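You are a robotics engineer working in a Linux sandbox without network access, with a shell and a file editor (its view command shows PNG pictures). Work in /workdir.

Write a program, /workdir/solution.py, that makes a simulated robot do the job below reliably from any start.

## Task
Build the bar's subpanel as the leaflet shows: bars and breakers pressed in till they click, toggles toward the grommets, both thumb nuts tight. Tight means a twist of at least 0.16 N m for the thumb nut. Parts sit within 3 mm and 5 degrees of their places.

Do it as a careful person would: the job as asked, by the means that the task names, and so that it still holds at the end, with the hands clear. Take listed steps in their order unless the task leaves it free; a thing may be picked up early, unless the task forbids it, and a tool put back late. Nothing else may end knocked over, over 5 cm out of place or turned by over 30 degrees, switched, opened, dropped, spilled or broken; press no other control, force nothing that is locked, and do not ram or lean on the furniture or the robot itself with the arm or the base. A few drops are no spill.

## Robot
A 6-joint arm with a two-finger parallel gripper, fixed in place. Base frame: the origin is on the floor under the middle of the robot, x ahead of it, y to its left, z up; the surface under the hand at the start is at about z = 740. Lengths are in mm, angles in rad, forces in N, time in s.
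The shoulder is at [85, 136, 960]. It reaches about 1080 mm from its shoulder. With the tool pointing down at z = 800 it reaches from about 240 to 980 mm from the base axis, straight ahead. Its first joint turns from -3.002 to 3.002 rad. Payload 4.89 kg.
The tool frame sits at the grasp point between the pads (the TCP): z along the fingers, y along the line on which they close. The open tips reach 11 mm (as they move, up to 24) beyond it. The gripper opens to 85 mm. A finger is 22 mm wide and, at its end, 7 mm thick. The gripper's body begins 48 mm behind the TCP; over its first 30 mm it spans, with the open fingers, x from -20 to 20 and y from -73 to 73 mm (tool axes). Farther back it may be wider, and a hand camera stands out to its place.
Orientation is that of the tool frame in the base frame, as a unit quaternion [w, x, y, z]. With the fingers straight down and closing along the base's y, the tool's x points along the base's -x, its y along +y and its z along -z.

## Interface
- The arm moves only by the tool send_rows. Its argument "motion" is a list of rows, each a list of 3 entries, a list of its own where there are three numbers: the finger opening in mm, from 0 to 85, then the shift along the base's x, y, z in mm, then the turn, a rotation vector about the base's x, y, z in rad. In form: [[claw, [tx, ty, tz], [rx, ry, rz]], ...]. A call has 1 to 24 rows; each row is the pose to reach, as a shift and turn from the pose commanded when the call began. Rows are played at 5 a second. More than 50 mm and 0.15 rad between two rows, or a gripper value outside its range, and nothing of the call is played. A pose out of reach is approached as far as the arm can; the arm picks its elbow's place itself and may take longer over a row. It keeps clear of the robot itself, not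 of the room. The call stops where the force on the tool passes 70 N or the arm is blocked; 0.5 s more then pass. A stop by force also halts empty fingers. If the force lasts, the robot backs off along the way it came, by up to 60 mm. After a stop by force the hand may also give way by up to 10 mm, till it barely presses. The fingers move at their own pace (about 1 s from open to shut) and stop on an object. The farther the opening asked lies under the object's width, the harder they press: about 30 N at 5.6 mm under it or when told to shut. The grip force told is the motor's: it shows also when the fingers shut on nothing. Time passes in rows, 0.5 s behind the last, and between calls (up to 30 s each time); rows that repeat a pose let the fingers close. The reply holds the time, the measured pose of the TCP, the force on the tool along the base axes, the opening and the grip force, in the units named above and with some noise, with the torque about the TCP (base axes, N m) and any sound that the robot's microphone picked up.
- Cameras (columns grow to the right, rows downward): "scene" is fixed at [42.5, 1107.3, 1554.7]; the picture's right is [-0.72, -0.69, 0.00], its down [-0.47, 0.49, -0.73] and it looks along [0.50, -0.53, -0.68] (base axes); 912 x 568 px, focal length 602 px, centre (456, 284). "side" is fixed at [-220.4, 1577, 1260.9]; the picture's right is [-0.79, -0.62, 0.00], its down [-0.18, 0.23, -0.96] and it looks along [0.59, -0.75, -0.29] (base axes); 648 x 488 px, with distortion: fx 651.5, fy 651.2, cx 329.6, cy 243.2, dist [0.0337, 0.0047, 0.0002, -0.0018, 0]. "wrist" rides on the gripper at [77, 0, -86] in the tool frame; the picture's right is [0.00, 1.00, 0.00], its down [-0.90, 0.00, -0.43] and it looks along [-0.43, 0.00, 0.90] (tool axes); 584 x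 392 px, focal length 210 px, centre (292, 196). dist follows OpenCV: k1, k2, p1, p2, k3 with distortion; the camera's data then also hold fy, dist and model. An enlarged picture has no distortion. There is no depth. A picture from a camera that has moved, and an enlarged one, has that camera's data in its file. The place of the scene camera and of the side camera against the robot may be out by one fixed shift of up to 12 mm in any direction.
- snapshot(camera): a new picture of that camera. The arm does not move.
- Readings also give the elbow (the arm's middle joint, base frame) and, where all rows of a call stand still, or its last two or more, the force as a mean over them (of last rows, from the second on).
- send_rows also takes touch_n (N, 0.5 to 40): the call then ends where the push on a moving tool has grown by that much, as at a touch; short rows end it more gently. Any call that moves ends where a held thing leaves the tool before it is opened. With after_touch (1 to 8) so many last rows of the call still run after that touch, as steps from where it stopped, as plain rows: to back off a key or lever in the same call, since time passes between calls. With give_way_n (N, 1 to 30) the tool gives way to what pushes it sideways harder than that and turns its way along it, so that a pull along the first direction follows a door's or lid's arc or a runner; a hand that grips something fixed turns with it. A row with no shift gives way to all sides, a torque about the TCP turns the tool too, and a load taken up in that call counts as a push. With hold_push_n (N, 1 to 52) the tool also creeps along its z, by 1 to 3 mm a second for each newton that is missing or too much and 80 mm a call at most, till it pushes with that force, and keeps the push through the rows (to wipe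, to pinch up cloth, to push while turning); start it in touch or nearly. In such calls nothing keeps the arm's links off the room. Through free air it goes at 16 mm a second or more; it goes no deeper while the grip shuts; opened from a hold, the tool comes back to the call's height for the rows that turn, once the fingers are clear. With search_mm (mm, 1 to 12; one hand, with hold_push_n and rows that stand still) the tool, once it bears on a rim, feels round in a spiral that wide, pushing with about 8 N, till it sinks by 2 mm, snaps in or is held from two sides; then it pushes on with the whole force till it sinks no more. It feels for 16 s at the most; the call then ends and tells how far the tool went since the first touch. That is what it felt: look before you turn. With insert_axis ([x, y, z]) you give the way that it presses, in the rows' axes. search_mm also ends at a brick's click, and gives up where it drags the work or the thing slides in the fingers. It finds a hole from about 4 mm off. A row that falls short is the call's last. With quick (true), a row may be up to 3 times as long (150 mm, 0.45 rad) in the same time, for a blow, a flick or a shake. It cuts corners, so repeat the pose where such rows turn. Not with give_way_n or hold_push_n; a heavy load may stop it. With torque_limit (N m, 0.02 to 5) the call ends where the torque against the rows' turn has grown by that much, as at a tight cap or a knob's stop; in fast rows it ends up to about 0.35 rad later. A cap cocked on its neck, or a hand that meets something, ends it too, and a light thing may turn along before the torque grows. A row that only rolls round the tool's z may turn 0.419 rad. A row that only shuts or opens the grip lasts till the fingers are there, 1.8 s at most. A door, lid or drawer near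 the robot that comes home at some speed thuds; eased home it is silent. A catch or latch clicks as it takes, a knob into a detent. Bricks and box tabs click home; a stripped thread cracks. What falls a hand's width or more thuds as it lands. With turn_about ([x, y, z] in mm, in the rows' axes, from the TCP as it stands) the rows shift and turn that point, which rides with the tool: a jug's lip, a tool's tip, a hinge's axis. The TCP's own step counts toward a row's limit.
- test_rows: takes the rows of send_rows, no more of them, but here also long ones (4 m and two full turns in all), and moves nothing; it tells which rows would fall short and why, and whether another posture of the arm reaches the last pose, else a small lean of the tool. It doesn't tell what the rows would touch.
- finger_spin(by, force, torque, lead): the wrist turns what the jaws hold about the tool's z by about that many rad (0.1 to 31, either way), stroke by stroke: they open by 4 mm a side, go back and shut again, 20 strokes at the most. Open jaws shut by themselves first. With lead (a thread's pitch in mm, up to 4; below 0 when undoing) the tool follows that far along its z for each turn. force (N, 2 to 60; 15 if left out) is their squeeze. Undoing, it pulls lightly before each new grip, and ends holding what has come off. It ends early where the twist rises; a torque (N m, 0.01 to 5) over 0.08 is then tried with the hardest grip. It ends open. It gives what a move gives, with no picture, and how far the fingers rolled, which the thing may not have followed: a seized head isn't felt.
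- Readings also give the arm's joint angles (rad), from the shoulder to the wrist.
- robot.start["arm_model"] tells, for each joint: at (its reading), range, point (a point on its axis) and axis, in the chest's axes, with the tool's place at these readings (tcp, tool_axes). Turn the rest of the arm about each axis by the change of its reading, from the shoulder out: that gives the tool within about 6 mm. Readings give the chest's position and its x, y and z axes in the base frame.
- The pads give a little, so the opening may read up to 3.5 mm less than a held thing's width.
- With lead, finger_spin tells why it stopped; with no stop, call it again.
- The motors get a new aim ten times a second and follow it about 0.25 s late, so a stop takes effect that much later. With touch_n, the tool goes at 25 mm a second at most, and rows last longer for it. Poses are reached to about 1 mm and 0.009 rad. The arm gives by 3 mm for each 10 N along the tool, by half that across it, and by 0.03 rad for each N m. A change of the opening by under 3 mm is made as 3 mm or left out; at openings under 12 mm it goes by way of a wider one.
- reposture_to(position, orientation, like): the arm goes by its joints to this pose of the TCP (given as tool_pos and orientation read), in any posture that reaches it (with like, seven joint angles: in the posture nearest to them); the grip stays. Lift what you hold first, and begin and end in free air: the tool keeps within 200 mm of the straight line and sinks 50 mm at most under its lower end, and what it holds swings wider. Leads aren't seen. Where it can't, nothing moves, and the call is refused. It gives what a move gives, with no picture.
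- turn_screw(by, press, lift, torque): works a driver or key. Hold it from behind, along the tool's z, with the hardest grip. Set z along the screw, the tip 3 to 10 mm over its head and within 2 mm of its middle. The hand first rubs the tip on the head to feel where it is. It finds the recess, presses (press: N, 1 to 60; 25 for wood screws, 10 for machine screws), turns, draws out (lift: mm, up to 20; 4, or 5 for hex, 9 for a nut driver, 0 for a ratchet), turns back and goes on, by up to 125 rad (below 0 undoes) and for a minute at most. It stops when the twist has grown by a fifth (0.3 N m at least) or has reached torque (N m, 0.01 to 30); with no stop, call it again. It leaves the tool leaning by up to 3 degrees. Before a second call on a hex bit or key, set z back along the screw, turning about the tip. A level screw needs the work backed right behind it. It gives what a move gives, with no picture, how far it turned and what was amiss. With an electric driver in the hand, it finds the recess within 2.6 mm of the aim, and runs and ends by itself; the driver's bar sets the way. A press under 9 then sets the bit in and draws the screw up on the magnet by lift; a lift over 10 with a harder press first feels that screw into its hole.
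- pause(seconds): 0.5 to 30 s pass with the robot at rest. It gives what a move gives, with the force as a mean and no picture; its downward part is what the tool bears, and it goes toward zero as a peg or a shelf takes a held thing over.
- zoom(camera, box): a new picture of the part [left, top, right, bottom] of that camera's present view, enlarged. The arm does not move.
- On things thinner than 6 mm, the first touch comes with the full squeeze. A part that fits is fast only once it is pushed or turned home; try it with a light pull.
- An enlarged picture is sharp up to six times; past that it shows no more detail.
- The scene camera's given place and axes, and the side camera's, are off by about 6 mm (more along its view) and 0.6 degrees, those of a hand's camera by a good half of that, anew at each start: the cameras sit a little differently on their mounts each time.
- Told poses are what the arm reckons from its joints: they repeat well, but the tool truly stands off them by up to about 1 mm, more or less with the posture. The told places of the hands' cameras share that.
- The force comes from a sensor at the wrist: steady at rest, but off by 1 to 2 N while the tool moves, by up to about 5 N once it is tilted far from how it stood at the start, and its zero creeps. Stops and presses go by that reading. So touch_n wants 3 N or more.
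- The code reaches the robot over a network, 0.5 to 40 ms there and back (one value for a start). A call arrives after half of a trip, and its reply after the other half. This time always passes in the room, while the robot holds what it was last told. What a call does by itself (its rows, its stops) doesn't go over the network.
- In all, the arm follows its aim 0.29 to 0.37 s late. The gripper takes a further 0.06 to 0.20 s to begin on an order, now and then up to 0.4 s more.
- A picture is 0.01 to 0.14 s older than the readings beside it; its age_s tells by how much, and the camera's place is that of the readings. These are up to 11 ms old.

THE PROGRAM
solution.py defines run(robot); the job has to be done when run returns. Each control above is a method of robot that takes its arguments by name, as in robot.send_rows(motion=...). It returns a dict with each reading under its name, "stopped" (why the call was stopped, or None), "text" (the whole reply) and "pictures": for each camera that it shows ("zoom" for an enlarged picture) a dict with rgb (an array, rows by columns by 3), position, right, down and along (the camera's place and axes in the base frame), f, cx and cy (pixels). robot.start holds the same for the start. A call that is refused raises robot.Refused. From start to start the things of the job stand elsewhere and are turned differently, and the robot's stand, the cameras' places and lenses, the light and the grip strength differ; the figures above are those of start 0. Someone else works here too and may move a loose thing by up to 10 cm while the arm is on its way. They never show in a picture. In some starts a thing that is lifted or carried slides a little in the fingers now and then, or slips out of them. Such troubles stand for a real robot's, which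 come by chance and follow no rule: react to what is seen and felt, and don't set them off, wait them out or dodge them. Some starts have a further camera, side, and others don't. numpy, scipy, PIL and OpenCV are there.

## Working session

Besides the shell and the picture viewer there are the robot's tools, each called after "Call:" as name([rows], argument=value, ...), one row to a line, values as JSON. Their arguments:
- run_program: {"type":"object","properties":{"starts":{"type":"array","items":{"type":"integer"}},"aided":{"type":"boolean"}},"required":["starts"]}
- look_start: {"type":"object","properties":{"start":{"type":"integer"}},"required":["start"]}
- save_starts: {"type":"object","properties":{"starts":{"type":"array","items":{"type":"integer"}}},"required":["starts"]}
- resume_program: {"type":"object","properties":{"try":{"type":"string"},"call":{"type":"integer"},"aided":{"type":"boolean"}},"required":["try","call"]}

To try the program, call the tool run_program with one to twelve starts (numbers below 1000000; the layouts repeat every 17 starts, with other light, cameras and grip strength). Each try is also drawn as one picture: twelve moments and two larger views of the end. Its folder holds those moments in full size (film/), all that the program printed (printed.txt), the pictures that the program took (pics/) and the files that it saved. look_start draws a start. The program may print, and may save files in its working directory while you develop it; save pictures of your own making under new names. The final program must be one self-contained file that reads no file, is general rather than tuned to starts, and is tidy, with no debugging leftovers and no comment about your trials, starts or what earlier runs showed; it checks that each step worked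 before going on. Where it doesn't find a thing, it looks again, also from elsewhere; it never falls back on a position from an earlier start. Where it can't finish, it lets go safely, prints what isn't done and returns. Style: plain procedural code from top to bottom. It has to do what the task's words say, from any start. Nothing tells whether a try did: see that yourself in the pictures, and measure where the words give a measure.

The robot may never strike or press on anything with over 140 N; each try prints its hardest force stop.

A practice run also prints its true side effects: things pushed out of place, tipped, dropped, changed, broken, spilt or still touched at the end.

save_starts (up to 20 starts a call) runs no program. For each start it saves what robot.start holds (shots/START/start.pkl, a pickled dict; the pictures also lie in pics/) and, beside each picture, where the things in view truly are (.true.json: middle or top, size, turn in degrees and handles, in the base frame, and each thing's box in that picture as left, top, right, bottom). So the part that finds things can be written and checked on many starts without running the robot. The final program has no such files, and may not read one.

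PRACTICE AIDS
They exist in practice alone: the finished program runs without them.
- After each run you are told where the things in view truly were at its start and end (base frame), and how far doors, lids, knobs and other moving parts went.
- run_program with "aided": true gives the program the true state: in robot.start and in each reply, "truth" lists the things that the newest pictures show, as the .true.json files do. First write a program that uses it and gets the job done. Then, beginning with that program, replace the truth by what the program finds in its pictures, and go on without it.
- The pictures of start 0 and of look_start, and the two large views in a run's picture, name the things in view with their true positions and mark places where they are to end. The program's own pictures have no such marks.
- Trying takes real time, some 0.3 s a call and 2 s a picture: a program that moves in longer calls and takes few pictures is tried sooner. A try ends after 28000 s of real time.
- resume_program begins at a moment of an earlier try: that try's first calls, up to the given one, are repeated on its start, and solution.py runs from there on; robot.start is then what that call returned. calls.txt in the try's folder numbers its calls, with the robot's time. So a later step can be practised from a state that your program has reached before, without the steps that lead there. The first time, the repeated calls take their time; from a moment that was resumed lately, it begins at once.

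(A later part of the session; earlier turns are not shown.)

```bash
cd /workdir && cat src/i_parts.py src/j_overview.py src/k_plan.py
```

```text
# ---------------------------------------------------------------- finding the parts

SURE, LIKELY = 0.58, 0.44


def best_views(views, point, radius, blockers, count):
    """The views that show a ring round the point most fully and most nearly from above."""
    ring = point + radius * np.array([rot("z", a)[0] for a in range(0, 360, 45)] + [0 * UP])
    merits = [np.mean(in_picture(v, project(v, ring)) & ~hidden(v, ring, blockers)) ** 3
              * unit(v["pose"][:3, 3] - point)[2] ** 2 * np.sqrt(v["f"] / np.linalg.norm(v["pose"][:3, 3] - point)) for v in views]
    return [views[k] for k in np.argsort(merits)[::-1][:count] if merits[k] > 0.4 * max(merits) > 0]


def identify(views, name, spot, reach, blockers, rests):
    """The likeliest pose of the kind near a spot on the bench, as a thing; None if nothing there is like it."""
    kind = KINDS[name]
    views = best_views(views, spot + 20 * UP, (1.1 if name == "cover" else 0.7) * kind["radius"], blockers, 2)
    rough = search(views[:1], name, spot, reach, rests, blockers=blockers) if views else []
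    fine = [refine(views, name, T, blockers) for score, T in rough[:3] if score > max(0.2, 0.85 * rough[0][0])]
    return max((dict(kind=name, pose=T, quality=quality, placed=False) for T, quality in fine),
               key=lambda t: t["quality"], default=None)


def overlaps(thing, boxes):
    return least_gaps(thing["pose"][None], boxes_of(KINDS[thing["kind"]]["solids"], frame()), boxes, 0)[0] < -4


def sightings(views, name, count, blockers, rests):
    """The things of the kind that show in the views, best first; the search ends once count of them are sure."""
    kind = KINDS[name]
    spots = []
    for view in views:
        if name == "cover" or view["f"] > 1.2 * S.lens["f"]:
            centre = on_level(view, np.array(view["rgb"].shape[1::-1]) / 2, S.bench)
            spots += likely_spots(view, name, ground_grid(centre, 300, 2), grown(blockers, 2))
    found, tried = [], []
    for _, spot in sorted(spots, key=lambda s: -s[0]):
        if len(tried) > 10 + 3 * count or sum(t["quality"] > SURE for t in found) >= count:
            break
        if any(np.linalg.norm(spot - other) < min(30, 0.6 * kind["radius"]) for other in tried):
            continue
        tried.append(spot)
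        thing = identify(views, name, spot, 110 if name == "cover" else 0.75 * kind["radius"], blockers, rests)
        if thing and thing["quality"] > 0.3 and not overlaps(thing, blockers):
            rivals = [t for t in found if overlaps(thing, thing_boxes([t]))]
            if all(t["quality"] < thing["quality"] for t in rivals):
                found = [t for t in found if not any(t is rival for rival in rivals)] + [thing]
    return sorted(found, key=lambda t: -t["quality"])


def yellowness(views, thing):
    """How much more yellow than the bench a thing's middle looks; this tells brass from silver."""
    points = apply(thing["pose"], KINDS[thing["kind"]]["middle"] + square(3, 1.5) + [15, 0, 0])
    shares = []
    for view in best_views(views, middle_of(thing), 30, blockers_of(thing), 5):
        colour = sample(view["rgb"], project(view, points)).mean(0) / np.percentile(view["rgb"], 85, axis=(0, 1))
        shares.append(1 - colour[2] / colour[0])
    return np.mean(shares or [0])


# ---------------------------------------------------------------- finding what else stands on the bench


def depth_points(view, partners):
    """Points on the view's edges, each at the height at which the partner views agree with it best."""
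    def reduced(v):
        lens = np.array([[v["f"], 0, v["centre"][0] - 0.25], [0, v["f"], v["centre"][1] - 0.25], [0, 0, 1.5]]) / 1.5
        return cv2.resize(v["tone"].mean(2), None, fx=1 / 1.5, fy=1 / 1.5, interpolation=cv2.INTER_AREA), lens

    def local_mean(image):
        return cv2.blur(image, (5, 5))

    grey, lens = reduced(view)
    mean = local_mean(grey)
    spread = local_mean(grey * grey) - mean * mean
    eye, to_ray = view["pose"][:3, 3], view["pose"][:3, :3] @ np.linalg.inv(lens)
    drops = 1 / np.linspace(1 / (eye[2] - S.bench - 290), 1 / (eye[2] + 20), 150)
    votes = np.zeros((len(drops),) + grey.shape, np.float32)
    for partner in partners:
        image, other_lens = reduced(partner)
        for k, drop in enumerate(drops):
            warp = other_lens @ partner["pose"][:3, :3].T @ (drop * to_ray - np.outer(eye - partner["pose"][:3, 3], to_ray[2]))
            seen = cv2.warpPerspective(image, warp, grey.shape[::-1], flags=cv2.INTER_LINEAR | cv2.WARP_INVERSE_MAP)
            level = local_mean(seen)
            agreement = 2 * (local_mean(seen * grey) - level * mean) / (local_mean(seen * seen) - level * level + spread + 2e-5)
            votes[k] += cv2.blur(np.maximum(agreement * (np.abs(level - mean) < 0.15), 0) ** 2, (3, 3))
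    best = votes.argmax(0)
    rival = np.where(np.abs(np.arange(len(drops))[:, None, None] - best) > 8, votes, 0).max(0)
    edges = cv2.Canny((grey * 250).astype(np.uint8), 20, 50) > 0
    v, u = np.nonzero(edges & (votes.max(0) > np.maximum(1.4, rival + 0.3)))
    rays = np.column_stack([u, v, np.ones(len(u))]) @ to_ray.T
    points = eye - rays * (drops[best[v, u]] / rays[:, 2])[:, None]
    points = points[(points[:, 2] > S.bench + 9) & (points[:, 2] < S.bench + 285) & (rays[:, 2] < -0.3)]
    return points[~hidden(view, points, grown(view["hand"], 3))]


def find_boards(points):
    """The boxes of the leaflets that lean on their stands, from the points that lie on them."""
    boards, lean = [NO_BOXES], np.tan(np.radians(27))
    normals = np.array([rot("z", a)[:2, 1] for a in range(360)])
    while True:
        tall = points[points[:, 2] > S.bench + 80]
        feet = tall[:, :2] @ normals.T - (tall[:, 2:] - S.bench) * lean
        votes = np.array([np.histogram(foot, 1000, (-2000, 2000))[0] for foot in feet.T])
        votes = ndimage.uniform_filter1d(votes * 3.0, 3, axis=1)
        turn, cell = np.unravel_index(votes.argmax(), votes.shape)
        if votes.max() < 200:
            return np.vstack(boards)
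        T = frame(rot("z", turn), [*(normals[turn] * (cell * 4 - 1998)), S.bench])
        local = apply(inv(T), points)
        along = np.sort(local[(np.abs(local[:, 1] - local[:, 2] * lean) < 7) & (local[:, 2] > 60), 0])
        first = (np.searchsorted(along, along + 425) - np.arange(len(along))).argmax()
        low, high = np.percentile(along[(along >= along[first]) & (along < along[first] + 425)], [0.5, 99.5])
        spare = np.clip(420 - (high - low), 5, 70)
        span = (low - spare, high + spare)
        boards += [boxes_of([block(span, (0, 299), (-40, 2), NOTHING)], T @ frame(rot("x", 63))),
                   boxes_of([block(span, (100, 200), (0, 170), NOTHING)], T)]
        points = points[point_gaps(points, np.vstack(boards)).min(1) > 18]


def columns(points):
    """Boxes that stand on the bench and reach up to the points, wherever these make up a body of some size."""
    cells, cell_of, counts = np.unique(np.floor(points[:, :2] / 10).astype(int), axis=0, return_inverse=True, return_counts=True)
    solids, taken = [], []
    for k in np.flatnonzero(counts >= 6):
        inside = points[cell_of.ravel() == k]
        top = np.sort(inside[:, 2])[-3]
        if (inside[:, 2] > top - 12).sum() >= 6:
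            solids.append(block(*np.percentile(inside[:, :2], [10, 90], axis=0).T + [-1.5, 1.5], (S.bench, top + 2), NOTHING))
            taken.append(cells[k] - cells.min(0))
    if not solids:
        return NO_BOXES
    solids, at = np.array(solids), tuple(np.transpose(taken))
    grid = np.zeros(np.ptp(cells, axis=0) + 1, bool)
    grid[at] = True
    body = ndimage.label(grid, np.ones((3, 3)))[0][at]
    return boxes_of(solids[np.bincount(body, solids[:, 5] > 15)[body] >= 8], frame())
# ---------------------------------------------------------------- the first look round

NEAR_TILES = [(x, -170) for x in range(-400, 401, 200)] + [(x, 50) for x in range(400, -401, -200)]
FAR_TILES = [(-600, 50), (-600, -170), (-300, -390), (0, -390), (300, -390), (600, -170), (600, 50), (400, 270), (-400, 270)]


def begin(robot):
    S.robot, S.clicked = robot, False
    note(robot.start)
    measure_arm(robot.start)
    S.gap, S.held, S.things, S.bench, S.camera_error = 85.0, None, [], 740.0, np.zeros(6)
    S.camera_shift = robot.start["pictures"]["wrist"]["position"] - apply(S.tool, CAMERA)
    S.lens = make_view(robot.start["pictures"]["wrist"])
    S.mount = inv(S.tool) @ S.lens["pose"]
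    # Till the bench has been surveyed, the hand keeps out of the whole layer in which things may stand.
    layer = [block((330, 1500), 1500, (0, 275), NOTHING)]
    S.clutter = np.vstack([boxes_of(layer, frame(rot("z", a), [*S.base[:2], S.bench])) for a in range(0, 360, 45)])
    S.boards, S.chance, S.variety = NO_BOXES, np.random.default_rng(0), 0.0


def survey_enclosure():
    slide(raised(S.tool, max(0, S.bench + 380 - S.tool[2, 3])), 45)
    T = find_enclosure()
    middle, views = apply(T, [0, 0, 30]), []
    for turn, distance, slants in ((0, 410, (13, 26, 40)), (-110, 410, (13, 2, -10, -22)), (110, 410, (13, 2, -10, -22)),
                                   (0, 470, (42, 50))):
        if go_look(middle, distance, [outward(middle) + turn, outward(middle) + 0.7 * turn], slants):
            views.append(look(middle, 135))
    if not views:
        raise Trouble("the enclosure could not be seen from close by")
    S.box = dict(kind="enclosure", pose=calibrate(views, match_lengthwise(views[0], [T])[0]), placed=True)
    S.things, S.bench = [S.box], S.box["pose"][2, 3]


def look_over(spot):
    """From high above a spot: an enlarged and a whole picture, and whole ones from two places close by."""
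    if not any(go_look(spot, distance, [outward(spot)]) for distance in (440, 520, 620)):
        return []
    views, start = [look(spot, 170), look()], S.tool
    for aside in ([0, 60, 0], [-60, 0, 0]):
        T = pulled_in(shifted(start, rot("z", outward(spot)) @ aside))
        if reachable(T) and clearance([T], S.gap, obstacles())[0] > 5:
            slide(T, 45)
            views.append(look())
    return views


def closer_look(thing):
    """Looks at a doubtful thing from right above and fits it anew."""
    middle = middle_of(thing)
    if any(go_look(middle, distance, [outward(middle)]) for distance in (400, 480, 600)):
        kind = KINDS[thing["kind"]]
        again = identify([look(middle, 1.2 * kind["radius"] + 20)], thing["kind"], np.array([*middle[:2], S.bench]),
                         10 + kind["radius"] / 4, blockers_of(thing), kind["usual"] + kind["unusual"])
        say("closer", thing["kind"], thing["quality"], again and again["quality"])  #D
        thing.update(again or dict(quality=0))


def find_parts(views):
    """Adds the parts that are still missing, as far as the views show them; tells whether all are there."""
    for name, kind in KINDS.items():
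        missing = sum(step[0] == name for step in STEPS) - sum(t["kind"] == name for t in others(S.box))
        if missing > 0:
            found = sightings(views, name, missing, blockers_of(), kind["usual"])[:missing + 2]
            if sum(t["quality"] > SURE for t in found) < missing:
                for thing in found:
                    if thing["quality"] <= SURE:
                        closer_look(thing)
            for thing in sorted(found, key=lambda t: -t["quality"])[:missing]:
                if thing["quality"] > LIKELY and not overlaps(thing, blockers_of()):
                    S.things.append(thing)
            say("found", name, [t["quality"] for t in found])  #D
    return len(S.things) == len(STEPS) + 1


def survey():
    """Finds the enclosure, the parts, what else stands about, and the stretch of bench that is sure to be there."""
    survey_enclosure()
    views, points = [], np.zeros((0, 3))
    for tiles in (NEAR_TILES, FAR_TILES, NEAR_TILES):
        groups = [group for x, y in tiles for group in [look_over(apply(S.box["pose"], [x, y, 0]))] if group]
        S.groups = groups  #D
        views += [view for group in groups for view in group[:2]]
        for group in groups:
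            nearest = sorted((g[1] for g in groups), key=lambda v: np.linalg.norm(v["pose"][:3, 3] - group[1]["pose"][:3, 3]))
            points = np.vstack([points, depth_points(group[1], group[2:] + nearest[1:4])])
        S.boards = find_boards(points)
        if find_parts(views):
            break
    else:
        raise Trouble("not all parts were found")
    bars = sorted((t for t in S.things if t["kind"] == "bar"), key=lambda t: yellowness(views, t))
    S.things = others(*bars) + bars
    cover = next(t for t in S.things if t["kind"] == "cover")
    hulls = [boxes_of([block(115, 80, (-20, 110), NOTHING)], t["pose"]) for t in (S.box, cover)]
    for boxes, margin in ((np.vstack([S.boards] + hulls), 18), (thing_boxes(S.things), 8)):
        points = points[point_gaps(points, boxes).min(1) > margin]
    S.clutter = np.vstack([columns(points), boxes_of([block(100, 75, (-12, -2), NOTHING)], cover["pose"])])
    corners = apply(S.box["pose"], [[x, y, 0] for x in (-115, 115) for y in (-80, 80)])
    S.free_bench = cv2.convexHull(np.array([middle_of(t) for t in S.things] + list(corners), np.float32)[:, :2].copy())
# ---------------------------------------------------------------- choosing how to take a part and where to put it

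SAFE_HEIGHT = 74  # no loose part stands higher


def open_gap(width):
    return min(85.0, width + (6 if S.cramped else 11))


def way_up(closing, up=UP):
    """The direction nearest to up in which fingers that close along this line can come and go."""
    return unit(up - (closing @ up)[..., None] * closing)


def pad_choices(grip, z, floors):
    """Places of the finger tips for fingers that point along z, with how well they hold, best first."""
    axis, (i, j) = grip["axis"], [k for k in range(3) if k != grip["axis"]]
    x = np.cross(np.eye(3)[axis], z)
    face = np.zeros((81, 3))
    face[:, [i, j]] = square(4, 1)[:, :2] / 4.5 * grip["half"][[i, j]]
    offsets = square(np.hypot(*grip["half"][[i, j]]) + 3, 1.5)
    tips = offsets[:, :1] * z + offsets[:, 1:2] * x
    for up, level in floors:
        tips = tips[(tips + grip["centre"]) @ up - 11 * abs(x @ up) - (grip["width"] / 2 + 12) * abs(up[axis]) >= level]
    behind, aside = (tips @ z)[:, None] - face @ z, (tips @ x)[:, None] - face @ x
    touch = (behind > 0) & (behind < 30) & (np.abs(aside) < 11)
    area = 4 * grip["half"][i] * grip["half"][j]
    share = np.minimum(1, touch.mean(1) * area / min(area, 330))
    lever = np.linalg.norm(touch @ face / (touch.sum(1, keepdims=True) + 1e-9), axis=1)
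    merit = np.sqrt(share) - lever / 80 - np.abs(tips @ x) / 150 - np.abs(tips @ z) / 400
    order = []
    for k in np.argsort(-merit):
        if share[k] > 0.22 and len(order) < 40 and np.linalg.norm(tips[order] - tips[k], axis=1).min(initial=9) > 2.5 * S.cramped:
            order.append(k)
    return grip["centre"] + tips[order], merit[order]


def grasps_of(name, ups, fitting):
    """The kind's grasps that work with each of these directions of the part up: (grip, tool in the part's frame, merit)."""
    kind = KINDS[name]
    key = (fitting, S.cramped, *np.round(np.ravel(ups) * 30).astype(int))
    if key in kind["grasps"]:
        return kind["grasps"][key]
    own, found = boxes_of(kind["solids"], frame()), []
    bottoms = [-resting(kind["solids"], np.array([up, up, up]))[2, 3] for up in ups]
    for grip in kind["grips"]:
        if (fitting and not grip["fits"]) or abs(ups[0][grip["axis"]]) > 0.72 or abs(ups[1][grip["axis"]]) > 0.15:
            continue
        floors = [(ups[0], bottoms[0] + 1.4), (ups[1], bottoms[1] + (-1.8 if name == "bar" and not fitting else 2))]
        floors += [(UP, grip["floor"])] if grip["floor"] else []
        closing = np.eye(3)[grip["axis"]]
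        for angle in np.arange(0, 360, 7.5):
            z = rot("xyz"[grip["axis"]], angle) @ np.roll(closing, 1)
            lean = max(np.degrees(np.arccos(np.clip(-z @ up, -1, 1))) for up in ups)
            if lean > (31 if fitting else 69):
                continue
            tips, merits = pad_choices(grip, z, floors)
            for y in (closing, -closing) if len(tips) else ():
                R = np.column_stack([np.cross(y, z), y, z])
                tools = np.array([frame(R, tip - z * tip_reach(grip["width"])) for tip in tips])
                free = least_gaps(tools, hand_boxes(grip["width"] + 2.4), own, 1)
                for lift in [0 * UP] + [way_up(closing, up) * height for up in ups for height in (12, 30)]:
                    free = np.minimum(free, least_gaps(frame(None, lift) @ tools, hand_boxes(open_gap(grip["width"])), own, 1))
                chosen = []
                for k in np.flatnonzero(free > 0.75):
                    if len(chosen) < (12 if S.cramped else 2) and np.linalg.norm(tips[chosen] - tips[k], axis=1).min(initial=9) > 4:
                        chosen.append(k)
                found += [(grip, tools[k], merits[k] + grip["liking"] - lean / (40 if fitting else 150)) for k in chosen]
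    if kind["alike"] > 2 and min(abs(up[2]) for up in ups) > 0.99:
        found = [(grip, frame(rot("z", a)) @ tool, merit) for grip, tool, merit in found for a in range(0, 180, 30)]
    kind["grasps"][key] = found
    return found


def room_for(tools, widths, world, lifts=(0, 14, 32, 60)):
    """The hand's clearance on its way down to each of the tool poses; far below zero for those out of reach."""
    room = np.where(reachable(tools, 2), 15.0, -99.0)
    for width in np.unique(widths):
        for lift in lifts:
            live = np.flatnonzero((widths == width) & (room > 0))
            if len(live):
                poses = tools[live]
                poses[:, :3, 3] += lift * way_up(poses[:, :3, 1])
                poses = pulled_in(poses)
                room[live] = np.minimum(room[live], np.where(reachable(poses), clearance(poses, width, world), -99))
    return room


def ease(tools, room, least):
    """A merit for tool poses with this much room: clear of things, and not at the end of the arm's ranges."""
    joints, beyond, _ = solve_arm(tools)
    slack = np.minimum(joints - S.limits[:, 0], S.limits[:, 1] - joints)[:, [0, 3, 4, 5]].min(1)
    merit = np.sqrt(np.clip(room, 0, 12) / 12) + np.minimum(slack, 0.4) / 2 + np.minimum(-beyond, 20) / 100
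    return np.where(room >= least, merit + S.chance.uniform(0, S.variety + 1e-6, len(room)), -np.inf)


def pick_choices(thing, pose, up, fitting, world):
    """The grasps with which the thing can be taken at this pose and turned that way up, best first."""
    grasps = grasps_of(thing["kind"], [pose[2, :3], up], fitting)
    if not grasps:
        return []
    tools = pose @ np.array([g[1] for g in grasps])
    room = room_for(tools, np.array([open_gap(g[0]["width"]) for g in grasps]), world)
    merits = ease(tools, room, 1.2 if S.cramped else 3) + [g[2] for g in grasps]
    return [dict(thing=thing, grasp=grasps[k][1], width=grasps[k][0]["width"], merit=merits[k])
            for k in np.argsort(-merits) if merits[k] > -np.inf]


def plan_fitting(thing, pose, place, world):
    """The best way to take the upright thing at this pose to its place in the enclosure."""
    kind = KINDS[thing["kind"]]
    picks = pick_choices(thing, pose, UP, True, world)[:60] if pose[2, 2] > 0.85 else []
    moves = [dict(pick, place=frame(rot("z", a), place)) for pick in picks for a in np.arange(kind["alike"]) * 360 / kind["alike"]]
    if not moves:
        return None
    tools = S.box["pose"] @ np.array([m["place"] @ m["grasp"] for m in moves])
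    room = room_for(tools, np.array([min(85, m["width"] + 6) for m in moves]), world)
    room[~reachable(frame(None, kind["hover"] * UP) @ tools, 3)] = -99
    merits = ease(tools, room, 0.5) + [m["merit"] for m in moves]
    return moves[merits.argmax()] if merits.max() > -np.inf else None


def free_spots(thing, world, shunned=None):
    """A few spots on the bench with much room round them, well within reach."""
    points = ground_grid(S.box["pose"][:3, 3], 700, 12).reshape(-1, 3)
    points = points[[cv2.pointPolygonTest(S.free_bench, p[:2].tolist(), True) > 8 for p in points]]
    room = point_gaps(points + 8 * UP, world).min(1) - (0.75 if thing["kind"] != "cover" else 0.85) * KINDS[thing["kind"]]["radius"]
    radius = np.linalg.norm((points - S.base)[:, :2], axis=1)
    merit = np.minimum(room, 60) - np.maximum(radius - 720, 0) / 5 - np.maximum(450 - radius, 0) / 5
    merit[room < 8] = -np.inf
    if shunned is not None:
        merit[np.linalg.norm((points - shunned)[:, :2], axis=1) < 150] = -np.inf
    spots = []
    while len(spots) < 6 and merit.max() > -np.inf:
        spots.append(points[merit.argmax()])
        merit[np.linalg.norm(points - spots[-1], axis=1) < 45] = -np.inf
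    return spots


def plan_settings(thing, pose, rest, world, shunned=None):
    """Ways to take the thing at this pose and set it down on the bench in this rest, best first."""
    picks = pick_choices(thing, pose, rest[2, :3], False, world)
    return settings_for(thing, picks[:4] + picks[4::1 + len(picks) // 8], rest, world, shunned)


def settings_for(thing, picks, rest, world, shunned=None):
    """Ways to set the thing down in this rest when it is held in one of these ways, best first."""
    spots = free_spots(thing, world, shunned) if picks else []
    moves = [dict(pick, down=frame(rot("z", a), spot) @ rest) for pick in picks for spot in spots for a in range(0, 360, 20)]
    if not moves:
        return []
    tools = np.array([m["down"] @ m["grasp"] for m in moves])
    room = room_for(tools, np.array([open_gap(m["width"]) for m in moves]), world, (0, 25))
    around = least_gaps(np.array([m["down"] for m in moves]), boxes_of(KINDS[thing["kind"]]["solids"], frame()), world, 40)
    merits = ease(tools, np.minimum(room, around - 4), 3 if S.cramped else 5) + [m["merit"] for m in moves] + around / 100
    return [moves[k] for k in np.argsort(-merits) if merits[k] > -np.inf]


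def rests_from(thing, pose):
    """The ways in which the thing may be set down: upright, or as it lies, or on a side."""
    kind = KINDS[thing["kind"]]
    rests = [resting(kind["solids"], (rest @ frame(rot("z", a)))[:3, :3])
             for rest in [frame()] + kind["usual"] + kind["unusual"] for a in (0, 180)[:kind["alike"]]]
    rests = [rests[0], max(rests, key=lambda r: r[2, :3] @ pose[2, :3])] + rests[:(1 + len(kind["usual"])) * min(2, kind["alike"])]
    return [r for k, r in enumerate(rests) if all(r[2, :3] @ earlier[2, :3] < 0.98 for earlier in rests[:k])]


def plan_moves(thing, pose, place, world, stops):
    """The first move of a way to the thing's place with so many stops on the bench; None if there is none."""
    if stops == 0:
        return plan_fitting(thing, pose, place, world)
    for rest in rests_from(thing, pose)[:1 if stops == 1 else None]:
        moves = plan_settings(thing, pose, rest, world)
        for move in moves[:3] + moves[3::1 + len(moves) // 8]:
            if plan_moves(thing, move["down"], place, world, stops - 1):
                return move
    return None


def plan_clearing(thing, place):
    """A move that takes a loose neighbour out of the thing's way; None if that would not help."""
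    loose = [t for t in others(thing) if not t["placed"] and t["kind"] != "cover"]
    loose = sorted(loose, key=lambda t: np.linalg.norm(middle_of(t) - middle_of(thing)))[:4]
    for group in [[t] for t in loose] + [loose[:count] for count in range(2, len(loose) + 1)]:
        if any(plan_moves(thing, thing["pose"], place, obstacles(thing, *group), stops) for stops in range(3)):
            for neighbour in group:
                for rest in rests_from(neighbour, neighbour["pose"])[1::-1]:
                    moves = plan_settings(neighbour, neighbour["pose"], rest, obstacles(neighbour), middle_of(thing))
                    if moves:
                        return moves[0]
    return None


def plan(candidates, place):
    """The next move toward getting one of these parts to its place; narrow grasps come last."""
    for S.cramped in (False, True):
        for stops in range(3):
            for thing in candidates:
                move = plan_moves(thing, thing["pose"], place, obstacles(thing), stops)
                if move:
                    return move
        for thing in candidates:
            move = plan_clearing(thing, place)
            if move:
                return move
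    raise Trouble("there is no room to take the " + candidates[0]["kind"])
```

```bash
cd /workdir && cat src/l_hands.py src/m_fit.py
```

```text
# ---------------------------------------------------------------- taking parts and setting them down


def hover_over(T, gap, load=NO_BOXES):
    """The pose over T at which the hand and its load pass above every loose part."""
    rise = max(30, S.bench + SAFE_HEIGHT - lowest(placed(np.vstack([hand_boxes(gap), load]), T)).min())
    return pulled_in(shifted(T, rise * way_up(T[:3, 1])))


def feel_down(T, force, step):
    """Goes straight toward T till the push has grown by force; tells whether it met something."""
    count = min(24, rows_needed(S.tool, T, step))
    return bool(send(line(S.tool, T, count), touch_n=force)["stopped"])


def push(force):
    """Bears down with this force for a moment."""
    send([S.tool] * 6, hold_push_n=force, insert_axis=[0, 0, -1])


def set_gap(gap):
    send([S.tool], gap)


def measure_held(view):
    """Fits the held part in a picture, and so learns how it sits between the fingers."""
    thing, best = S.held, (0, None)
    for turn, x, z in [(turn, x, z) for turn in (0, -12, 12, -25, 25) for x in (0, -6, 6) for z in (0, 6)]:
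        start = S.tool @ frame(rot("y", turn), [x, 0, z]) @ thing["in hand"]
        T, quality, _ = fit([view], thing["kind"], start, [4, 2.5, 1.5, 0.9, 0.7], (5, 1.5, 5, 1, 10, 1), axes=S.tool[:3, :3])
        best = max(best, (quality, T), key=lambda f: f[0])
        if best[0] > 0.8:
            break
    say("held", best[0], step_of(thing["in hand"], inv(S.tool) @ best[1], np.eye(3), KINDS[thing["kind"]]["middle"]))  #D
    shot(view, (thing["kind"], best[1]))  #D
    if best[0] < 0.35:
        raise Trouble("the " + thing["kind"] + " does not sit well in the fingers")
    thing["in hand"] = inv(S.tool) @ best[1]


def held_middle():
    return apply(S.tool @ S.held["in hand"], KINDS[S.held["kind"]]["middle"])


def take(move):
    """Checks from just above that the part is where it should be, grips it and lifts it."""
    thing, width = move["thing"], move["width"]
    kind, gap = KINDS[thing["kind"]], open_gap(width)
    S.spot = middle_of(thing)
    travel(hover_over(thing["pose"] @ move["grasp"], gap), gap)
    view = look(middle_of(thing), kind["radius"] + 22)
    T, quality = refine([view], thing["kind"], thing["pose"], blockers_of(thing), height=0.6)
    say("take", thing["kind"], width, quality, step_of(thing["pose"], T, np.eye(3), kind["middle"]), "lean", np.degrees(np.arccos(-S.tool[2, 2])), "cramped" * S.cramped)  #D
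    shot(view, (thing["kind"], T))  #D
    if quality < LIKELY:
        thing["pose"] = None
        raise Trouble("the " + thing["kind"] + " is not where it was")
    thing["pose"], target = T, T @ move["grasp"]
    if room_for(target[None], np.array([gap]), obstacles(thing))[0] < 0.3:
        raise Trouble("the " + thing["kind"] + " has less room than it seemed")
    slide(hover_over(target, gap))
    if feel_down(target, 6, 5) and np.linalg.norm(S.tool[:3, 3] - target[:3, 3]) > 3:
        raise Trouble("the fingers met something beside the " + thing["kind"])
    settle(target, 0.6)
    set_gap(0)
    thing.update({"in hand": inv(S.tool) @ T, "width": width, "clicked": False, "refusals": 0, "mishaps": 0})
    S.held = thing
    say("shut", S.reply["finger_gap"], S.reply["finger_force"], S.force)  #D
    if not holds():
        release(gap)
        raise Trouble("the fingers missed the " + thing["kind"])
    slide(raised(S.tool, 10), 5)
    slide(hover_over(target, width, load_boxes()), 15)


def release(gap):
    """Opens the fingers and leaves the part where it is."""
    thing, S.held = S.held, None
    thing["pose"] = S.tool @ thing["in hand"]
    set_gap(gap)


def draw_back(height):
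    slide(raised(S.tool, 12), 6)
    slide(raised(S.tool, height - 12), 20)


def set_down(move):
    """Stands the held part on the bench at the planned pose and draws the hand away."""
    thing, width = move["thing"], move["width"]
    S.spot = move["down"][:3, 3]
    travel(hover_over(move["down"] @ inv(thing["in hand"]), width, load_boxes()))
    careful = thing["mishaps"] < 3
    if careful:
        measure_held(look(held_middle(), min(KINDS[thing["kind"]]["radius"] + 12, 110)))
    target = move["down"] @ inv(thing["in hand"])
    target = shifted(target, max(0, S.bench - lowest(placed(hand_boxes(width), target)).min()) * UP)
    if room_for(target[None], np.array([open_gap(width)]), obstacles(thing))[0] < 0:
        raise Trouble("the " + thing["kind"] + " has shifted too far in the fingers")
    slide(hover_over(target, width, load_boxes()))
    met = feel_down(shifted(target, 4 * UP), 6, 5) or feel_down(shifted(target, -3 * UP), 3, 0.7)
    say("down", met, S.tool[2, 3] - target[2, 3], S.force, S.reply["finger_gap"])  #D
    if careful and S.tool[2, 3] > target[2, 3] + 7:
        raise Trouble("the " + thing["kind"] + " met something before it reached the bench")
    release(open_gap(width))
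    thing["pose"] = move["down"]
    draw_back(hover_over(target, S.gap)[2, 3] - target[2, 3])
# ---------------------------------------------------------------- putting parts in their places

FEELING = [(0, 0)] + [(r, a + 30 * (r > 2)) for r, step in ((1.1, 60), (2.2, 36)) for a in range(0, 360, step)]
TWIST = 0.24


def measure_box(view, *without):
    """The enclosure's pose as the hand's camera sees it from here; the arm's reckoning differs a little with its posture."""
    blockers = np.vstack([blockers_of(S.box, S.held, *without), grown(placed(load_boxes(), S.tool), 1)])
    T, quality, visible = fit([view], "enclosure", S.box["pose"], [2.5, 1.6, 1.1, 0.8], (1, 1, 0.5, 0.05, 0.05, 0.15), blockers)
    say("box", quality, visible, step_of(S.box["pose"], T, S.box["pose"][:3, :3], np.zeros(3)))  #D
    shot(view, ("enclosure", T))  #D
    return T if quality > 0.45 and visible > 0.03 and np.linalg.norm(T[:3, 3] - S.box["pose"][:3, 3]) < 3 else S.box["pose"]


def aim(move):
    """The tool pose at which the held part, as it now sits in the fingers, is at its place."""
    view = look([held_middle(), apply(S.box["pose"], move["place"][:3, 3])], np.clip(KINDS[S.held["kind"]]["radius"] + 15, 55, 110))
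    measure_held(view)
    home = measure_box(view) @ move["place"] @ inv(S.held["in hand"])
    if room_for(home[None], np.array([move["width"] + 2]), obstacles(S.held))[0] < -1.5:
        raise Trouble("the " + S.held["kind"] + " has shifted too far in the fingers")
    return home


def bring_over(move):
    """Brings the held part to just over its place, and gives the tool pose at which it is home."""
    kind = KINDS[move["thing"]["kind"]]
    travel(raised(S.box["pose"] @ move["place"] @ inv(S.held["in hand"]), kind["hover"]))
    home = aim(move)
    slide(raised(home, kind["hover"]))
    if feel_down(shifted(home, kind["entry"] * UP), 6, 5):
        raise Trouble("the " + move["thing"]["kind"] + " met something over its place")
    home = aim(move)
    settle(shifted(home, kind["entry"] * UP), 0.25)
    return home


def feel_in(home, kind):
    """Lowers the held part; where it lands on a rim, it is lifted and tried a little to the side."""
    for radius, angle in FEELING:
        target = shifted(home, radius * rot("z", angle)[0])
        if radius:
            rise = S.tool[2, 3] - home[2, 3] + 2.5
            follow([raised(S.tool, 2.5), shifted(target, rise * UP)])
        feel_down(shifted(target, -1.5 * UP), 4, 1)
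        trace("feel", home)  #D
        if S.tool[2, 3] - home[2, 3] > kind["seat"] and kind["push"] > 5:
            push(9)
            push(1.5)
            trace("nudge", home)  #D
        if S.tool[2, 3] - home[2, 3] < kind["seat"]:
            return
    raise Trouble("the " + S.held["kind"] + " does not go in")


def put_in(move):
    """Puts the held part in its place, pushes it home as far as the grip allows, lets go and looks at it."""
    thing, kind = move["thing"], KINDS[move["thing"]["kind"]]
    S.spot, S.clicked = apply(S.box["pose"], move["place"][:3, 3]), False
    home = bring_over(move)
    feel_in(home, kind)
    if kind["push"] > 5:
        for force in (kind["push"] / 2, kind["push"], kind["push"]):
            if not S.clicked:
                push(force)
                trace("push", home)  #D
        push(1.5)
        trace("eased", home)  #D
    thing["clicked"] = S.clicked
    release(move["width"] + 6)
    thing["pose"] = S.box["pose"] @ move["place"] @ frame(None, max(0, S.tool[2, 3] - home[2, 3]) * UP)
    draw_back(55)
    inspect(thing)


def inspect(thing):
    """Measures, from where the hand is, how a part sits in the enclosure."""
    view = look(middle_of(thing), np.clip(KINDS[thing["kind"]]["radius"] + 20, 70, 130))
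    to_box = S.box["pose"] @ inv(measure_box(view))
    T, quality, _ = max((fit([view], thing["kind"], shifted(inv(to_box) @ thing["pose"], z * UP), [3, 2, 1.3, 0.9], (3, 3, 5, 3, 3, 3),
                             blockers_of(thing)) for z in (0, -4, 4)), key=lambda f: f[1])
    shot(view, (thing["kind"], T))  #D
    say("inspect", thing["kind"], quality, apply(inv(S.box["pose"]), (to_box @ T)[:3, 3]), np.degrees(np.arccos(T[2, 2])))  #D
    if quality < 0.55:
        raise Trouble("the " + thing["kind"] + " is not seen in its place")
    thing["pose"] = to_box @ T


def misfit(thing, place):
    """How far a part is beside its place and above it (mm), and turned out of it (degrees)."""
    T, alike = inv(S.box["pose"]) @ thing["pose"], KINDS[thing["kind"]]["alike"]
    turns = [heading(T[:3, 0])] if alike > 2 else (0, 180)[:alike]
    return np.linalg.norm(T[:2, 3] - place[:2]), T[2, 3] - place[2], min(angle_between(T, rot("z", a)) for a in turns)


def sits_in(thing, place):
    beside, above, turned = misfit(thing, place)
    return beside < 3.5 and -4 < above < KINDS[thing["kind"]]["seat"] + 1.5 and turned < 9 and thing.get("refusals", 0) < 2


def press(thing):
    """Presses the part home with the tips of the shut fingers."""
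    point = apply(thing["pose"], KINDS[thing["kind"]]["spot"])
    tools, merits = [], []
    for turn in range(0, 360, 90):
        for lean in (0, -6, 6, -12, 12, -20, 20, -28, 28):
            R = S.box["pose"][:3, :3] @ rot("z", turn) @ rot("y", lean) @ DOWN
            tools.append(frame(R, point + 3 * UP - R @ [11 * np.sign(-R[2, 0]) * (lean != 0), 0, tip_reach(0)]))
            merits.append(-abs(lean) / 10 - abs(solve_arm(tools[-1])[0][5] - solve_arm(S.tool)[0][5]) / 20)
    tools = np.array(tools)
    merits = ease(tools, room_for(tools, np.zeros(len(tools)), obstacles()), 1.5) + merits
    if merits.max() == -np.inf:
        raise Trouble("there is no room to press the " + thing["kind"])
    target = tools[merits.argmax()]
    travel(raised(target, 35), 0)
    settle(raised(target, 35), 0.6)
    S.clicked = False
    feel_down(target, 5, 5) or feel_down(shifted(target, -7 * UP), 4, 1)
    trace("tips", target)  #D
    for force in (18, 32, 48) if KINDS[thing["kind"]]["clicks"] else (15,):
        if not S.clicked:
            push(force)
            trace("press", target)  #D
    push(1.5)
    thing["clicked"] = S.clicked
    draw_back(50)
    set_gap(70)
    inspect(thing)


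def spin(thing, place, by):
    """Turns a thumb nut on its stud, with the fingers as upright as the arm's reach allows; tells whether it met its stop."""
    head = apply(S.box["pose"], [*place[:2], place[2] + max(0, misfit(thing, place)[1]) + 22])
    roll = np.array(np.clip(solve_arm(S.tool)[0][5], -2, 2))
    for lean in np.arange(0, 12, 0.5):
        z = rot("z", outward(head)) @ rot("y", -lean) @ -UP
        target = tool_poses(head + 5.5 * UP + z * (3.5 - 0.3 * lean - tip_reach(24)), z, roll)
        if reachable(np.array([target, shifted(target, -8 * UP)]), 1).all():
            break
    travel(raised(target, 30), 38)
    if feel_down(target, 5, 4):
        raise Trouble("the fingers met something beside the thumb nut")
    settle(target, 0.4)
    reply = note(S.robot.finger_spin(by=by, force=15, torque=TWIST, lead=np.sign(by)))
    S.gap = reply["finger_gap"]
    say("spin", by, "lean", lean, S.tool[:3, 3] - target[:3, 3], {k: v for k, v in reply.items() if k not in ("pictures", "text", "truth") and "chest" not in k and k not in ("joint angles", "elbow", "tool_pos", "orientation")}, repr(reply["text"][:300]))  #D
    thing["pose"] = shifted(thing["pose"], min(0, S.tool[2, 3] - target[2, 3]) * UP)
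    set_gap(38)
    draw_back(40)
    inspect(thing)
    return abs(reply["fingers rolled"]) < abs(by) - 0.3


def tighten(thing, place):
    """Runs a thumb nut down till it takes the twist; one that binds on the way is backed off and started again."""
    for _ in range(7):
        if not sits_in(thing, place):
            raise Trouble("the thumb nut has left its stud")
        if spin(thing, place, 22.0):
            if misfit(thing, place)[1] < 2.5:
                return
            spin(thing, place, -5.0)
    raise Trouble("the thumb nut does not run down")


def secure(thing, place):
    """Presses or tightens a part that sits in its place, and makes sure that it is home."""
    kind = KINDS[thing["kind"]]
    S.spot = middle_of(thing)
    thing["refusals"] = thing.get("refusals", 0) + 1
    if thing["kind"] == "thumb nut":
        tighten(thing, place)
    elif (not thing.get("clicked") if kind["clicks"] else misfit(thing, place)[1] > 1.5) and kind["spot"]:
        press(thing)
    beside, above, turned = misfit(thing, place)
    say("SECURE", thing["kind"], beside, above, turned, thing.get("clicked"))  #D
    if kind["clicks"] and not thing["clicked"] and above > 1.2:
        raise Trouble("the " + thing["kind"] + " did not click")
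    if not thing.get("clicked") and (beside > 2.5 or above > 2.5 or turned > 4):
        raise Trouble("the " + thing["kind"] + " does not sit home")
    thing["placed"] = True
    if kind["clicks"]:
        solids = kind["solids"] + [*place, 0, 0, 0, 0, 0]
        KINDS["enclosure"].update(solids=np.vstack([KINDS["enclosure"]["solids"], solids]), looks={})
        S.things = others(thing)
```

```bash
cd /workdir && cat src/n_again.py src/o_job.py w/dbg.py w/dev.py w/util.py build.sh
```

```text
# ---------------------------------------------------------------- finding a part that has fallen or been moved


def tilts():
    """Rotations that turn a part's six faces, and directions spread evenly between them, upward."""
    k = np.arange(56) + 0.5
    heights, angles = 1 - k / 28, k * np.pi * (3 - np.sqrt(5))
    faces = [rot("x", a) for a in (0, 90, 180, 270)] + [rot("y", 90), rot("y", -90)]
    return faces + [rot("y", -np.degrees(np.arccos(z))) @ rot("z", np.degrees(a)) for z, a in zip(heights, angles)]


def climb(views, name, T, step, blockers):
    """Turns and shifts the pose, in ever smaller steps, to where the kind suits the views best."""
    kind = KINDS[name]
    grid = np.stack(np.meshgrid(*[(-1, 0, 1)] * 3), -1).reshape(-1, 3)
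    shifts = np.stack(np.meshgrid(*[np.arange(-2, 3)] * 3), -1).reshape(-1, 3) * 0.6
    for size in step * np.array([1, 1, 0.7, 0.5, 0.35]):
        middle = apply(T, kind["middle"])
        poses = [frame(R, middle) @ shifted(T, -middle) for R in Rotation.from_rotvec(grid * 1.5 * size / kind["radius"]).as_matrix()]
        scores = np.mean([likeness(v, name, poses, shifts * size, size, blockers) for v in views], 0)
        k, m = np.unravel_index(scores.argmax(), scores.shape)
        T = shifted(poses[k], shifts[m] * size)
    return T


def search_askew(views, name, spot, reach, blockers):
    """Poses of the kind near a spot, turned any way and at any height at which it is clear of other things."""
    kind = KINDS[name]
    step = np.clip(kind["radius"] / 7, 3.5, 12)
    shifts, own = square(reach, step), boxes_of(kind["solids"], frame())
    poses = [frame(rot("z", a) @ R, [*spot[:2], S.bench + 40]) @ frame(None, -kind["middle"]) for R in tilts() for a in range(0, 360, 15)]
    scores = likeness(views[0], name, poses, shifts, step)
    guesses = []
    for _ in range(14):
        near = np.linalg.norm(shifts - shifts[scores.max(0).argmax()], axis=1) < 0.4 * kind["radius"]
        for k in np.argsort(-scores[:, near].max(1))[:8]:
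            T = shifted(poses[k], shifts[near][scores[k, near].argmax()])
            ray = apply(T, kind["middle"]) - views[0]["pose"][:3, 3]
            slides = np.arange(-35, 75, 5)[:, None] * ray / ray[2]
            moved = np.array([shifted(T, slide) for slide in slides])
            gaps = np.minimum(least_gaps(moved, own, blockers, 30), lowest(placed(own, moved)).min(1) - S.bench)
            merits = np.mean([likeness(v, name, [T], slides, step, blockers)[0] for v in views], 0) * (np.abs(gaps) < 2 * step + 4)
            guesses.append((merits.max(), moved[merits.argmax()]))
        scores[:, near] = 0
    return [climb(views, name, T, step, blockers) for _, T in sorted(guesses, key=lambda g: -g[0])[:10]]


def look_round(spot):
    """Enlarged pictures of a spot from above and from two more sides."""
    spot, views = np.array([*spot[:2], S.bench + 30]), []
    for turn, slants in ((0, (13, 26, 40, 52)), (110, (22, 10, 35, 50)), (-110, (22, 10, 35, 50))):
        facings = [outward(spot) + share * turn for share in (1, 0.7, 0.35)]
        if any(go_look(spot, distance, facings, slants) for distance in (370, 450, 560)):
            views.append(look(spot, 150))
    return views


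def lost_things():
    return [t for t in S.things if t["pose"] is None]


def examine(spot, place):
    """Checks the loose parts round a spot, and searches there for those that are missing."""
    views = look_round(spot)
    S.examined = views  #D
    for thing in S.things:
        if not thing["placed"] and thing["pose"] is not None and np.linalg.norm((middle_of(thing) - spot)[:2]) < 150:
            blockers = blockers_of(thing)
            best = best_views(views, middle_of(thing), 0.7 * KINDS[thing["kind"]]["radius"], blockers, 2)
            T, quality = refine(best, thing["kind"], thing["pose"], blockers) if best else (thing["pose"], 1)
            say("recheck", thing["kind"], quality)  #D
            thing["pose"] = T if quality > LIKELY else None
    for thing in lost_things() if views else ():
        name, kind, blockers = thing["kind"], KINDS[thing["kind"]], blockers_of()
        found = [(t["pose"], t["quality"] + 0.04) for t in sightings(views, name, 1, blockers, kind["usual"] + kind["unusual"])[:1]]
        if not found or found[0][1] < 0.72:
            poses = search_askew(views, name, spot, 130, blockers) + [S.box["pose"] @ frame(None, place)]
            found += [refine(views, name, T, blockers, 6, 10) for T in poses]
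        found = [(T, quality) for T, quality in found if quality > 0.48 and not overlaps(dict(kind=name, pose=T), blockers)]
        say("seek", name, [(q, apply(T, kind["middle"])) for T, q in sorted(found, key=lambda f: -f[1])[:3]])  #D
        if found:
            thing["pose"] = max(found, key=lambda f: f[1])[0]
            own = thing_boxes([thing])
            S.clutter = S.clutter[(point_gaps(S.clutter[:, :3], own).min(1) > 12) | (S.clutter[:, 3] > 20)]
        for v in views: shot(v, (name, thing["pose"]))  #D


def look_again(spot, place):
    """Looks round the spot; a part that is still missing is sought in the enclosure and then all over the bench."""
    examine(spot, place)
    if lost_things() and 40 < np.linalg.norm((spot - S.box["pose"][:3, 3])[:2]) < 300:
        examine(S.box["pose"][:3, 3], place)
    for tile in sorted(apply(S.box["pose"], [(x, y, 0) for x, y in NEAR_TILES + FAR_TILES]), key=lambda p: np.linalg.norm(p - spot)):
        if not lost_things():
            return
        if any(go_look(tile, distance, [outward(tile)]) for distance in (440, 520, 620)):
            view, name = look(tile, 170), lost_things()[0]["kind"]
            for guess in sightings([view], name, 1, blockers_of(), KINDS[name]["usual"] + KINDS[name]["unusual"])[:1]:
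                examine(middle_of(guess), place)
    if lost_things():
        raise Trouble("the " + lost_things()[0]["kind"] + " is nowhere to be seen")
# ---------------------------------------------------------------- the job


def put_aside():
    """Sets the held part down on a free spot, in any rest that the grip allows."""
    thing = S.held
    thing["mishaps"] += 1
    picks = [dict(thing=thing, grasp=inv(thing["in hand"]), width=thing["width"], merit=0)]
    for shunned in (S.spot, None):
        for rest in rests_from(thing, S.tool @ thing["in hand"]):
            moves = settings_for(thing, picks, rest, obstacles(thing), shunned)
            if moves:
                return set_down(moves[0])
    raise Trouble("there is no room to set down the " + thing["kind"])


def free_hand():
    """Lifts the hand clear and empties it."""
    if S.held is not None and not holds():
        S.spot = held_middle()
        S.held["pose"], S.held = None, None
    slide(hover_over(S.tool, S.reply["finger_gap"], load_boxes()), 12)
    if S.held is not None:
        spot = S.spot
        put_aside()
        S.spot = spot


def do_step(name, place):
    """Gets one part to its place. After any trouble the hand is emptied and the things near by are looked at anew."""
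    troubles, troubled = 0, False
    for _ in range(30):
        S.variety = 0.5 * (troubles > 1)
        try:
            if troubled:
                free_hand()
                look_again(S.spot, place)
                troubled = False
            loose = [t for t in S.things if t["kind"] == name and not t["placed"]][:1 if name == "bar" else None]
            for thing in loose:
                if sits_in(thing, place):
                    return secure(thing, place)
            move = plan(loose, place)
            take(move)
            if "down" in move:
                set_down(move)
            else:
                put_in(move)
        except (Trouble, S.robot.Refused) as trouble:
            say("TROUBLE", trouble, S.tool[:3, 3], apply(inv(S.box["pose"]), S.tool[:3, 3]), str(S.reply["stopped"])[:60])  #D
            troubles, troubled = troubles + 1 + 3 * troubled * bool(lost_things()), True
            if troubles > 10:
                raise
    raise Trouble("the " + name + " did not get to its place")


def withdraw():
    """Lets go of anything that is still held and takes the hand up, clear of the work."""
    for _ in range(4):
        try:
            free_hand()
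            slide(raised(S.tool, max(0, S.bench + 220 - S.tool[2, 3])))
            return
        except (Trouble, S.robot.Refused):
            continue


def run(robot):
    begin(robot)
    done = 0
    try:
        survey()
        save_state()  #D
        for name, place in STEPS:
            do_step(name, place)
            done += 1
    except (Trouble, robot.Refused) as trouble:
        print("Stopped:", trouble)
        print("Not done:", ", ".join(name for name, _ in STEPS[done:]))
    withdraw()
    if done == len(STEPS):
        print("The subpanel is built.")
import pickle, time
T0 = time.time()


def say(*words):
    def short(w):
        if isinstance(w, (np.ndarray, list, tuple)): return "(" + " ".join(short(x) for x in w) + ")"
        return f"{w:.2f}".rstrip("0").rstrip(".") if isinstance(w, (float, np.floating)) else str(w)
    with open("log.txt", "a") as f: print(f"{S.reply['t']:.0f}s", *map(short, words), file=f)


def step_of(A, B, axes, middle):
    return np.round(np.concatenate([axes.T @ (apply(B, middle) - apply(A, middle)), np.degrees(axes.T @ turn_of(B[:3, :3] @ A[:3, :3].T))]), 1)


SHOTS = [0]


def shot(view, *fits):
    im = view["rgb"].copy()
    for name, T in fits:
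        if T is None: continue
        sc = view["f"] / np.linalg.norm(view["pose"][:3, 3] - T[:3, 3])
        P = seen_edges(KINDS[name]["solids"], apply(inv(T), view["pose"][:3, 3]), T[2, :3], 7 / sc)[0]
        for u in project(view, apply(T, P)):
            if abs(u).max() < 5000: cv2.circle(im, tuple(np.round(u * 16).astype(int).tolist()), 10, (0, 255, 0), -1, cv2.LINE_AA, 4)
    SHOTS[0] += 1
    cv2.imwrite(f"s{SHOTS[0]:03d}_{S.reply['t']:.0f}.jpg", im[..., ::-1])


def save_state(name="state.pkl"):
    pickle.dump(dict(things=S.things, boards=S.boards, clutter=S.clutter, hull=S.free_bench, err=S.camera_error, gap=S.gap), open(name, "wb"))


def trace(tag, home):
    r = S.reply
    say(tag, "dz", S.tool[2, 3] - home[2, 3], "dxy", S.tool[:2, 3] - home[:2, 3], "F", S.force, "gap", r["finger_gap"], str(r["stopped"])[:42])
import sys,glob,json,time,pickle,re,os
sys.path.insert(0,'/workdir/w')
from util import *
for f in sorted(glob.glob('/workdir/src/*.py')): exec(compile(open(f).read(),f,'exec'))
np.set_printoptions(precision=2,suppress=True,linewidth=160)
S.clicked=False;S.camera_shift=np.zeros(3)
def mkview(c):
    tone=cv2.GaussianBlur(np.sqrt(c['rgb'].astype(np.float32)/255+.02),(0,0),.8)
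    R=np.stack([c['right'],c['down'],c['along']],1);u,s,vt=np.linalg.svd(R)
    T=frame(u@vt,c['position'])
    return dict(pose=T,told=T,f=c['f'],centre=np.array([c['cx'],c['cy']])-.5,tone=tone,rgb=c['rgb'],hand=NO_BOXES)
def draw(v,name,T,col=(0,255,0),im=None,step=None):
    im=v['rgb'].copy() if im is None else im
    sc=v['f']/np.linalg.norm(v['pose'][:3,3]-T[:3,3])
    P=seen_edges(KINDS[name]['solids'],apply(inv(T),v['pose'][:3,3]),T[2,:3],step or 4/sc)[0]
    for u in project(v,apply(T,P)):
        if abs(u).max()<5000: cv2.circle(im,tuple(np.round(u*16).astype(int).tolist()),6,col,-1,cv2.LINE_AA,4)
    return im
def truth(i):
    T={}
    for f in glob.glob(f'/workdir/shots/{i%17}/pics/*.true.json'):
        for t in json.load(open(f))['things']: T[(t['name'],tuple(t['centre']))]=t
    return list(T.values())
def mk(v,err): return dict(v,pose=nudged(v['told'],err),tone=cv2.GaussianBlur(np.sqrt(v['rgb'].astype(np.float32)/255+.02),(0,0),.8))
def load(L,pat='00[89]'):
    f=sorted(glob.glob(f'/workdir/runs/{pat}_start{L+17}/survey.pkl'))[-1]
    d=pickle.load(open(f,'rb'))
    for k in('cal','tiles','wide'): d[k]=[mk(v,d['err']) for v in d[k]]
    st=pickle.load(open(f'/workdir/shots/{L}/start.pkl','rb'));measure_arm(st)
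    S.bench=d['T'][2,3];S.camera_error=d['err'];S.things=[];S.held=None;S.gap=85.;S.clutter=NO_BOXES
    return d
def load2(f):
    d=pickle.load(open(f,'rb'));L=int(re.findall(r'start(\d+)',f)[-1])%17
    st=pickle.load(open(f'/workdir/shots/{L}/start.pkl','rb'));measure_arm(st)
    if 'groups' in d: d['groups']=[[mk(v,d['err']) for v in g] for g in d['groups']]
    S.things=d['things'];S.box=S.things[0];S.bench=S.box['pose'][2,3];S.boards=d['boards'];S.clutter=d['clutter'];S.free_bench=d['hull'];S.camera_error=d['err'];S.held=None;S.gap=85.
    S.lens=mkview(st['pictures']['wrist']);note(st);S.mount=inv(S.tool)@S.lens['pose']
    return d
CORN=np.array([[a,b,c] for a in(-1,1) for b in(-1,1) for c in(-1,1)])
def topmap(extra=(),x=(-480,800),y=(-280,340),sc=.75):
    B=inv(S.box['pose']);im=np.full((int((y[1]-y[0])*sc),int((x[1]-x[0])*sc),3),255,np.uint8)
    def px(p): q=apply(B,p);return np.stack([(q[...,0]-x[0])*sc,(y[1]-q[...,1])*sc],-1).astype(np.int32)
    def put(boxes,line=None):
        for b in boxes[np.argsort(2*boxes[:,2]-lowest(boxes))]:
            c=b[:3]+(CORN*b[3:6])@b[6:].reshape(3,3).T;h=c[:,2].max()-S.bench
            col=cv2.applyColorMap(np.uint8([[np.sqrt(np.clip(h/290,0,1))*255]]),cv2.COLORMAP_TURBO)[0,0,::-1].tolist()
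            H=cv2.convexHull(px(c))
            if line: cv2.polylines(im,[H],True,line)
            else: cv2.fillConvexPoly(im,H,col)
    put(S.boards,(255,0,0));put(thing_boxes(S.things),(90,90,90));put(S.clutter)
    for e in extra: put(e,(255,0,255))
    cv2.polylines(im,[px(np.column_stack([S.free_bench[:,0],np.full(len(S.free_bench),740)]))],True,(0,160,0))
    cv2.circle(im,tuple(px(S.base).tolist()),8,(0,0,0),-1)
    return im
def pic(f,gap=85):
    c=json.load(open(f[:-4]+'.json'));c['rgb']=cv2.imread(f)[...,::-1].copy()
    v=mkview(c);v['tool']=v['told']@inv(S.mount);v['hand']=placed(hand_boxes(gap),v['tool']);v['pose']=nudged(v['told'],S.camera_error);return v
def fresh(L):
    st=pickle.load(open(f'/workdir/shots/{L%17}/start.pkl','rb'));measure_arm(st);note(st)
    S.camera_error=np.zeros(6);S.lens=mkview(st['pictures']['wrist']);S.mount=inv(S.tool)@S.lens['pose'];S.bench=740.;S.things=[];S.held=None;S.gap=85.;S.clutter=NO_BOXES;S.boards=NO_BOXES
    S.chance=np.random.default_rng(0);S.variety=0
def say(*w): print(*[np.round(x,2) if isinstance(x,(float,np.ndarray,np.floating)) else x for x in w])
def shot(*a): pass
import cv2,numpy as np,pickle
def sheet(ims,n,f='w/a.png',size=(584,392),labels=None,bgr=False):
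    out=[]
    for i,im in enumerate(ims):
        im=np.ascontiguousarray(im if bgr else im[:,:,::-1]).astype(np.uint8)
        if size: im=cv2.resize(im,size,interpolation=cv2.INTER_AREA)
        cv2.putText(im,str(labels[i] if labels is not None else i),(5,20),0,.6,(0,0,255),2);out.append(im)
    while len(out)%n: out.append(out[0]*0)
    cv2.imwrite(f,np.vstack([np.hstack(out[k:k+n]) for k in range(0,len(out),n)]))
def shots(run,*times,n=3,size=(584,392)):
    import glob
    fs=[f for f in sorted(glob.glob(f'/workdir/runs/{run}/s*.jpg')) if any(t[0]<=int(f[:-4].split('_')[-1])<=t[1] if isinstance(t,tuple) else int(f[:-4].split('_')[-1])==t for t in times)]
    sheet([cv2.imread(f) for f in fs],n,labels=[f.split('/')[-1][:-4] for f in fs],bgr=True,size=size)
#!/bin/bash
# joins the pieces; optional extra files (development only) are appended. FINAL=1 strips the lines marked #D
cd /workdir
python3 - "$@" <<'PY'
import glob,sys,os
parts=[open(f).read().strip('\n') for f in sorted(glob.glob('src/*.py'))+sys.argv[1:]]
text='\n\n\n'.join(parts)+'\n'
if os.environ.get('FINAL'): text=''.join(l for l in text.splitlines(True) if not l.rstrip().endswith('#D'))
open('solution.py','w').write(text)
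PY
```

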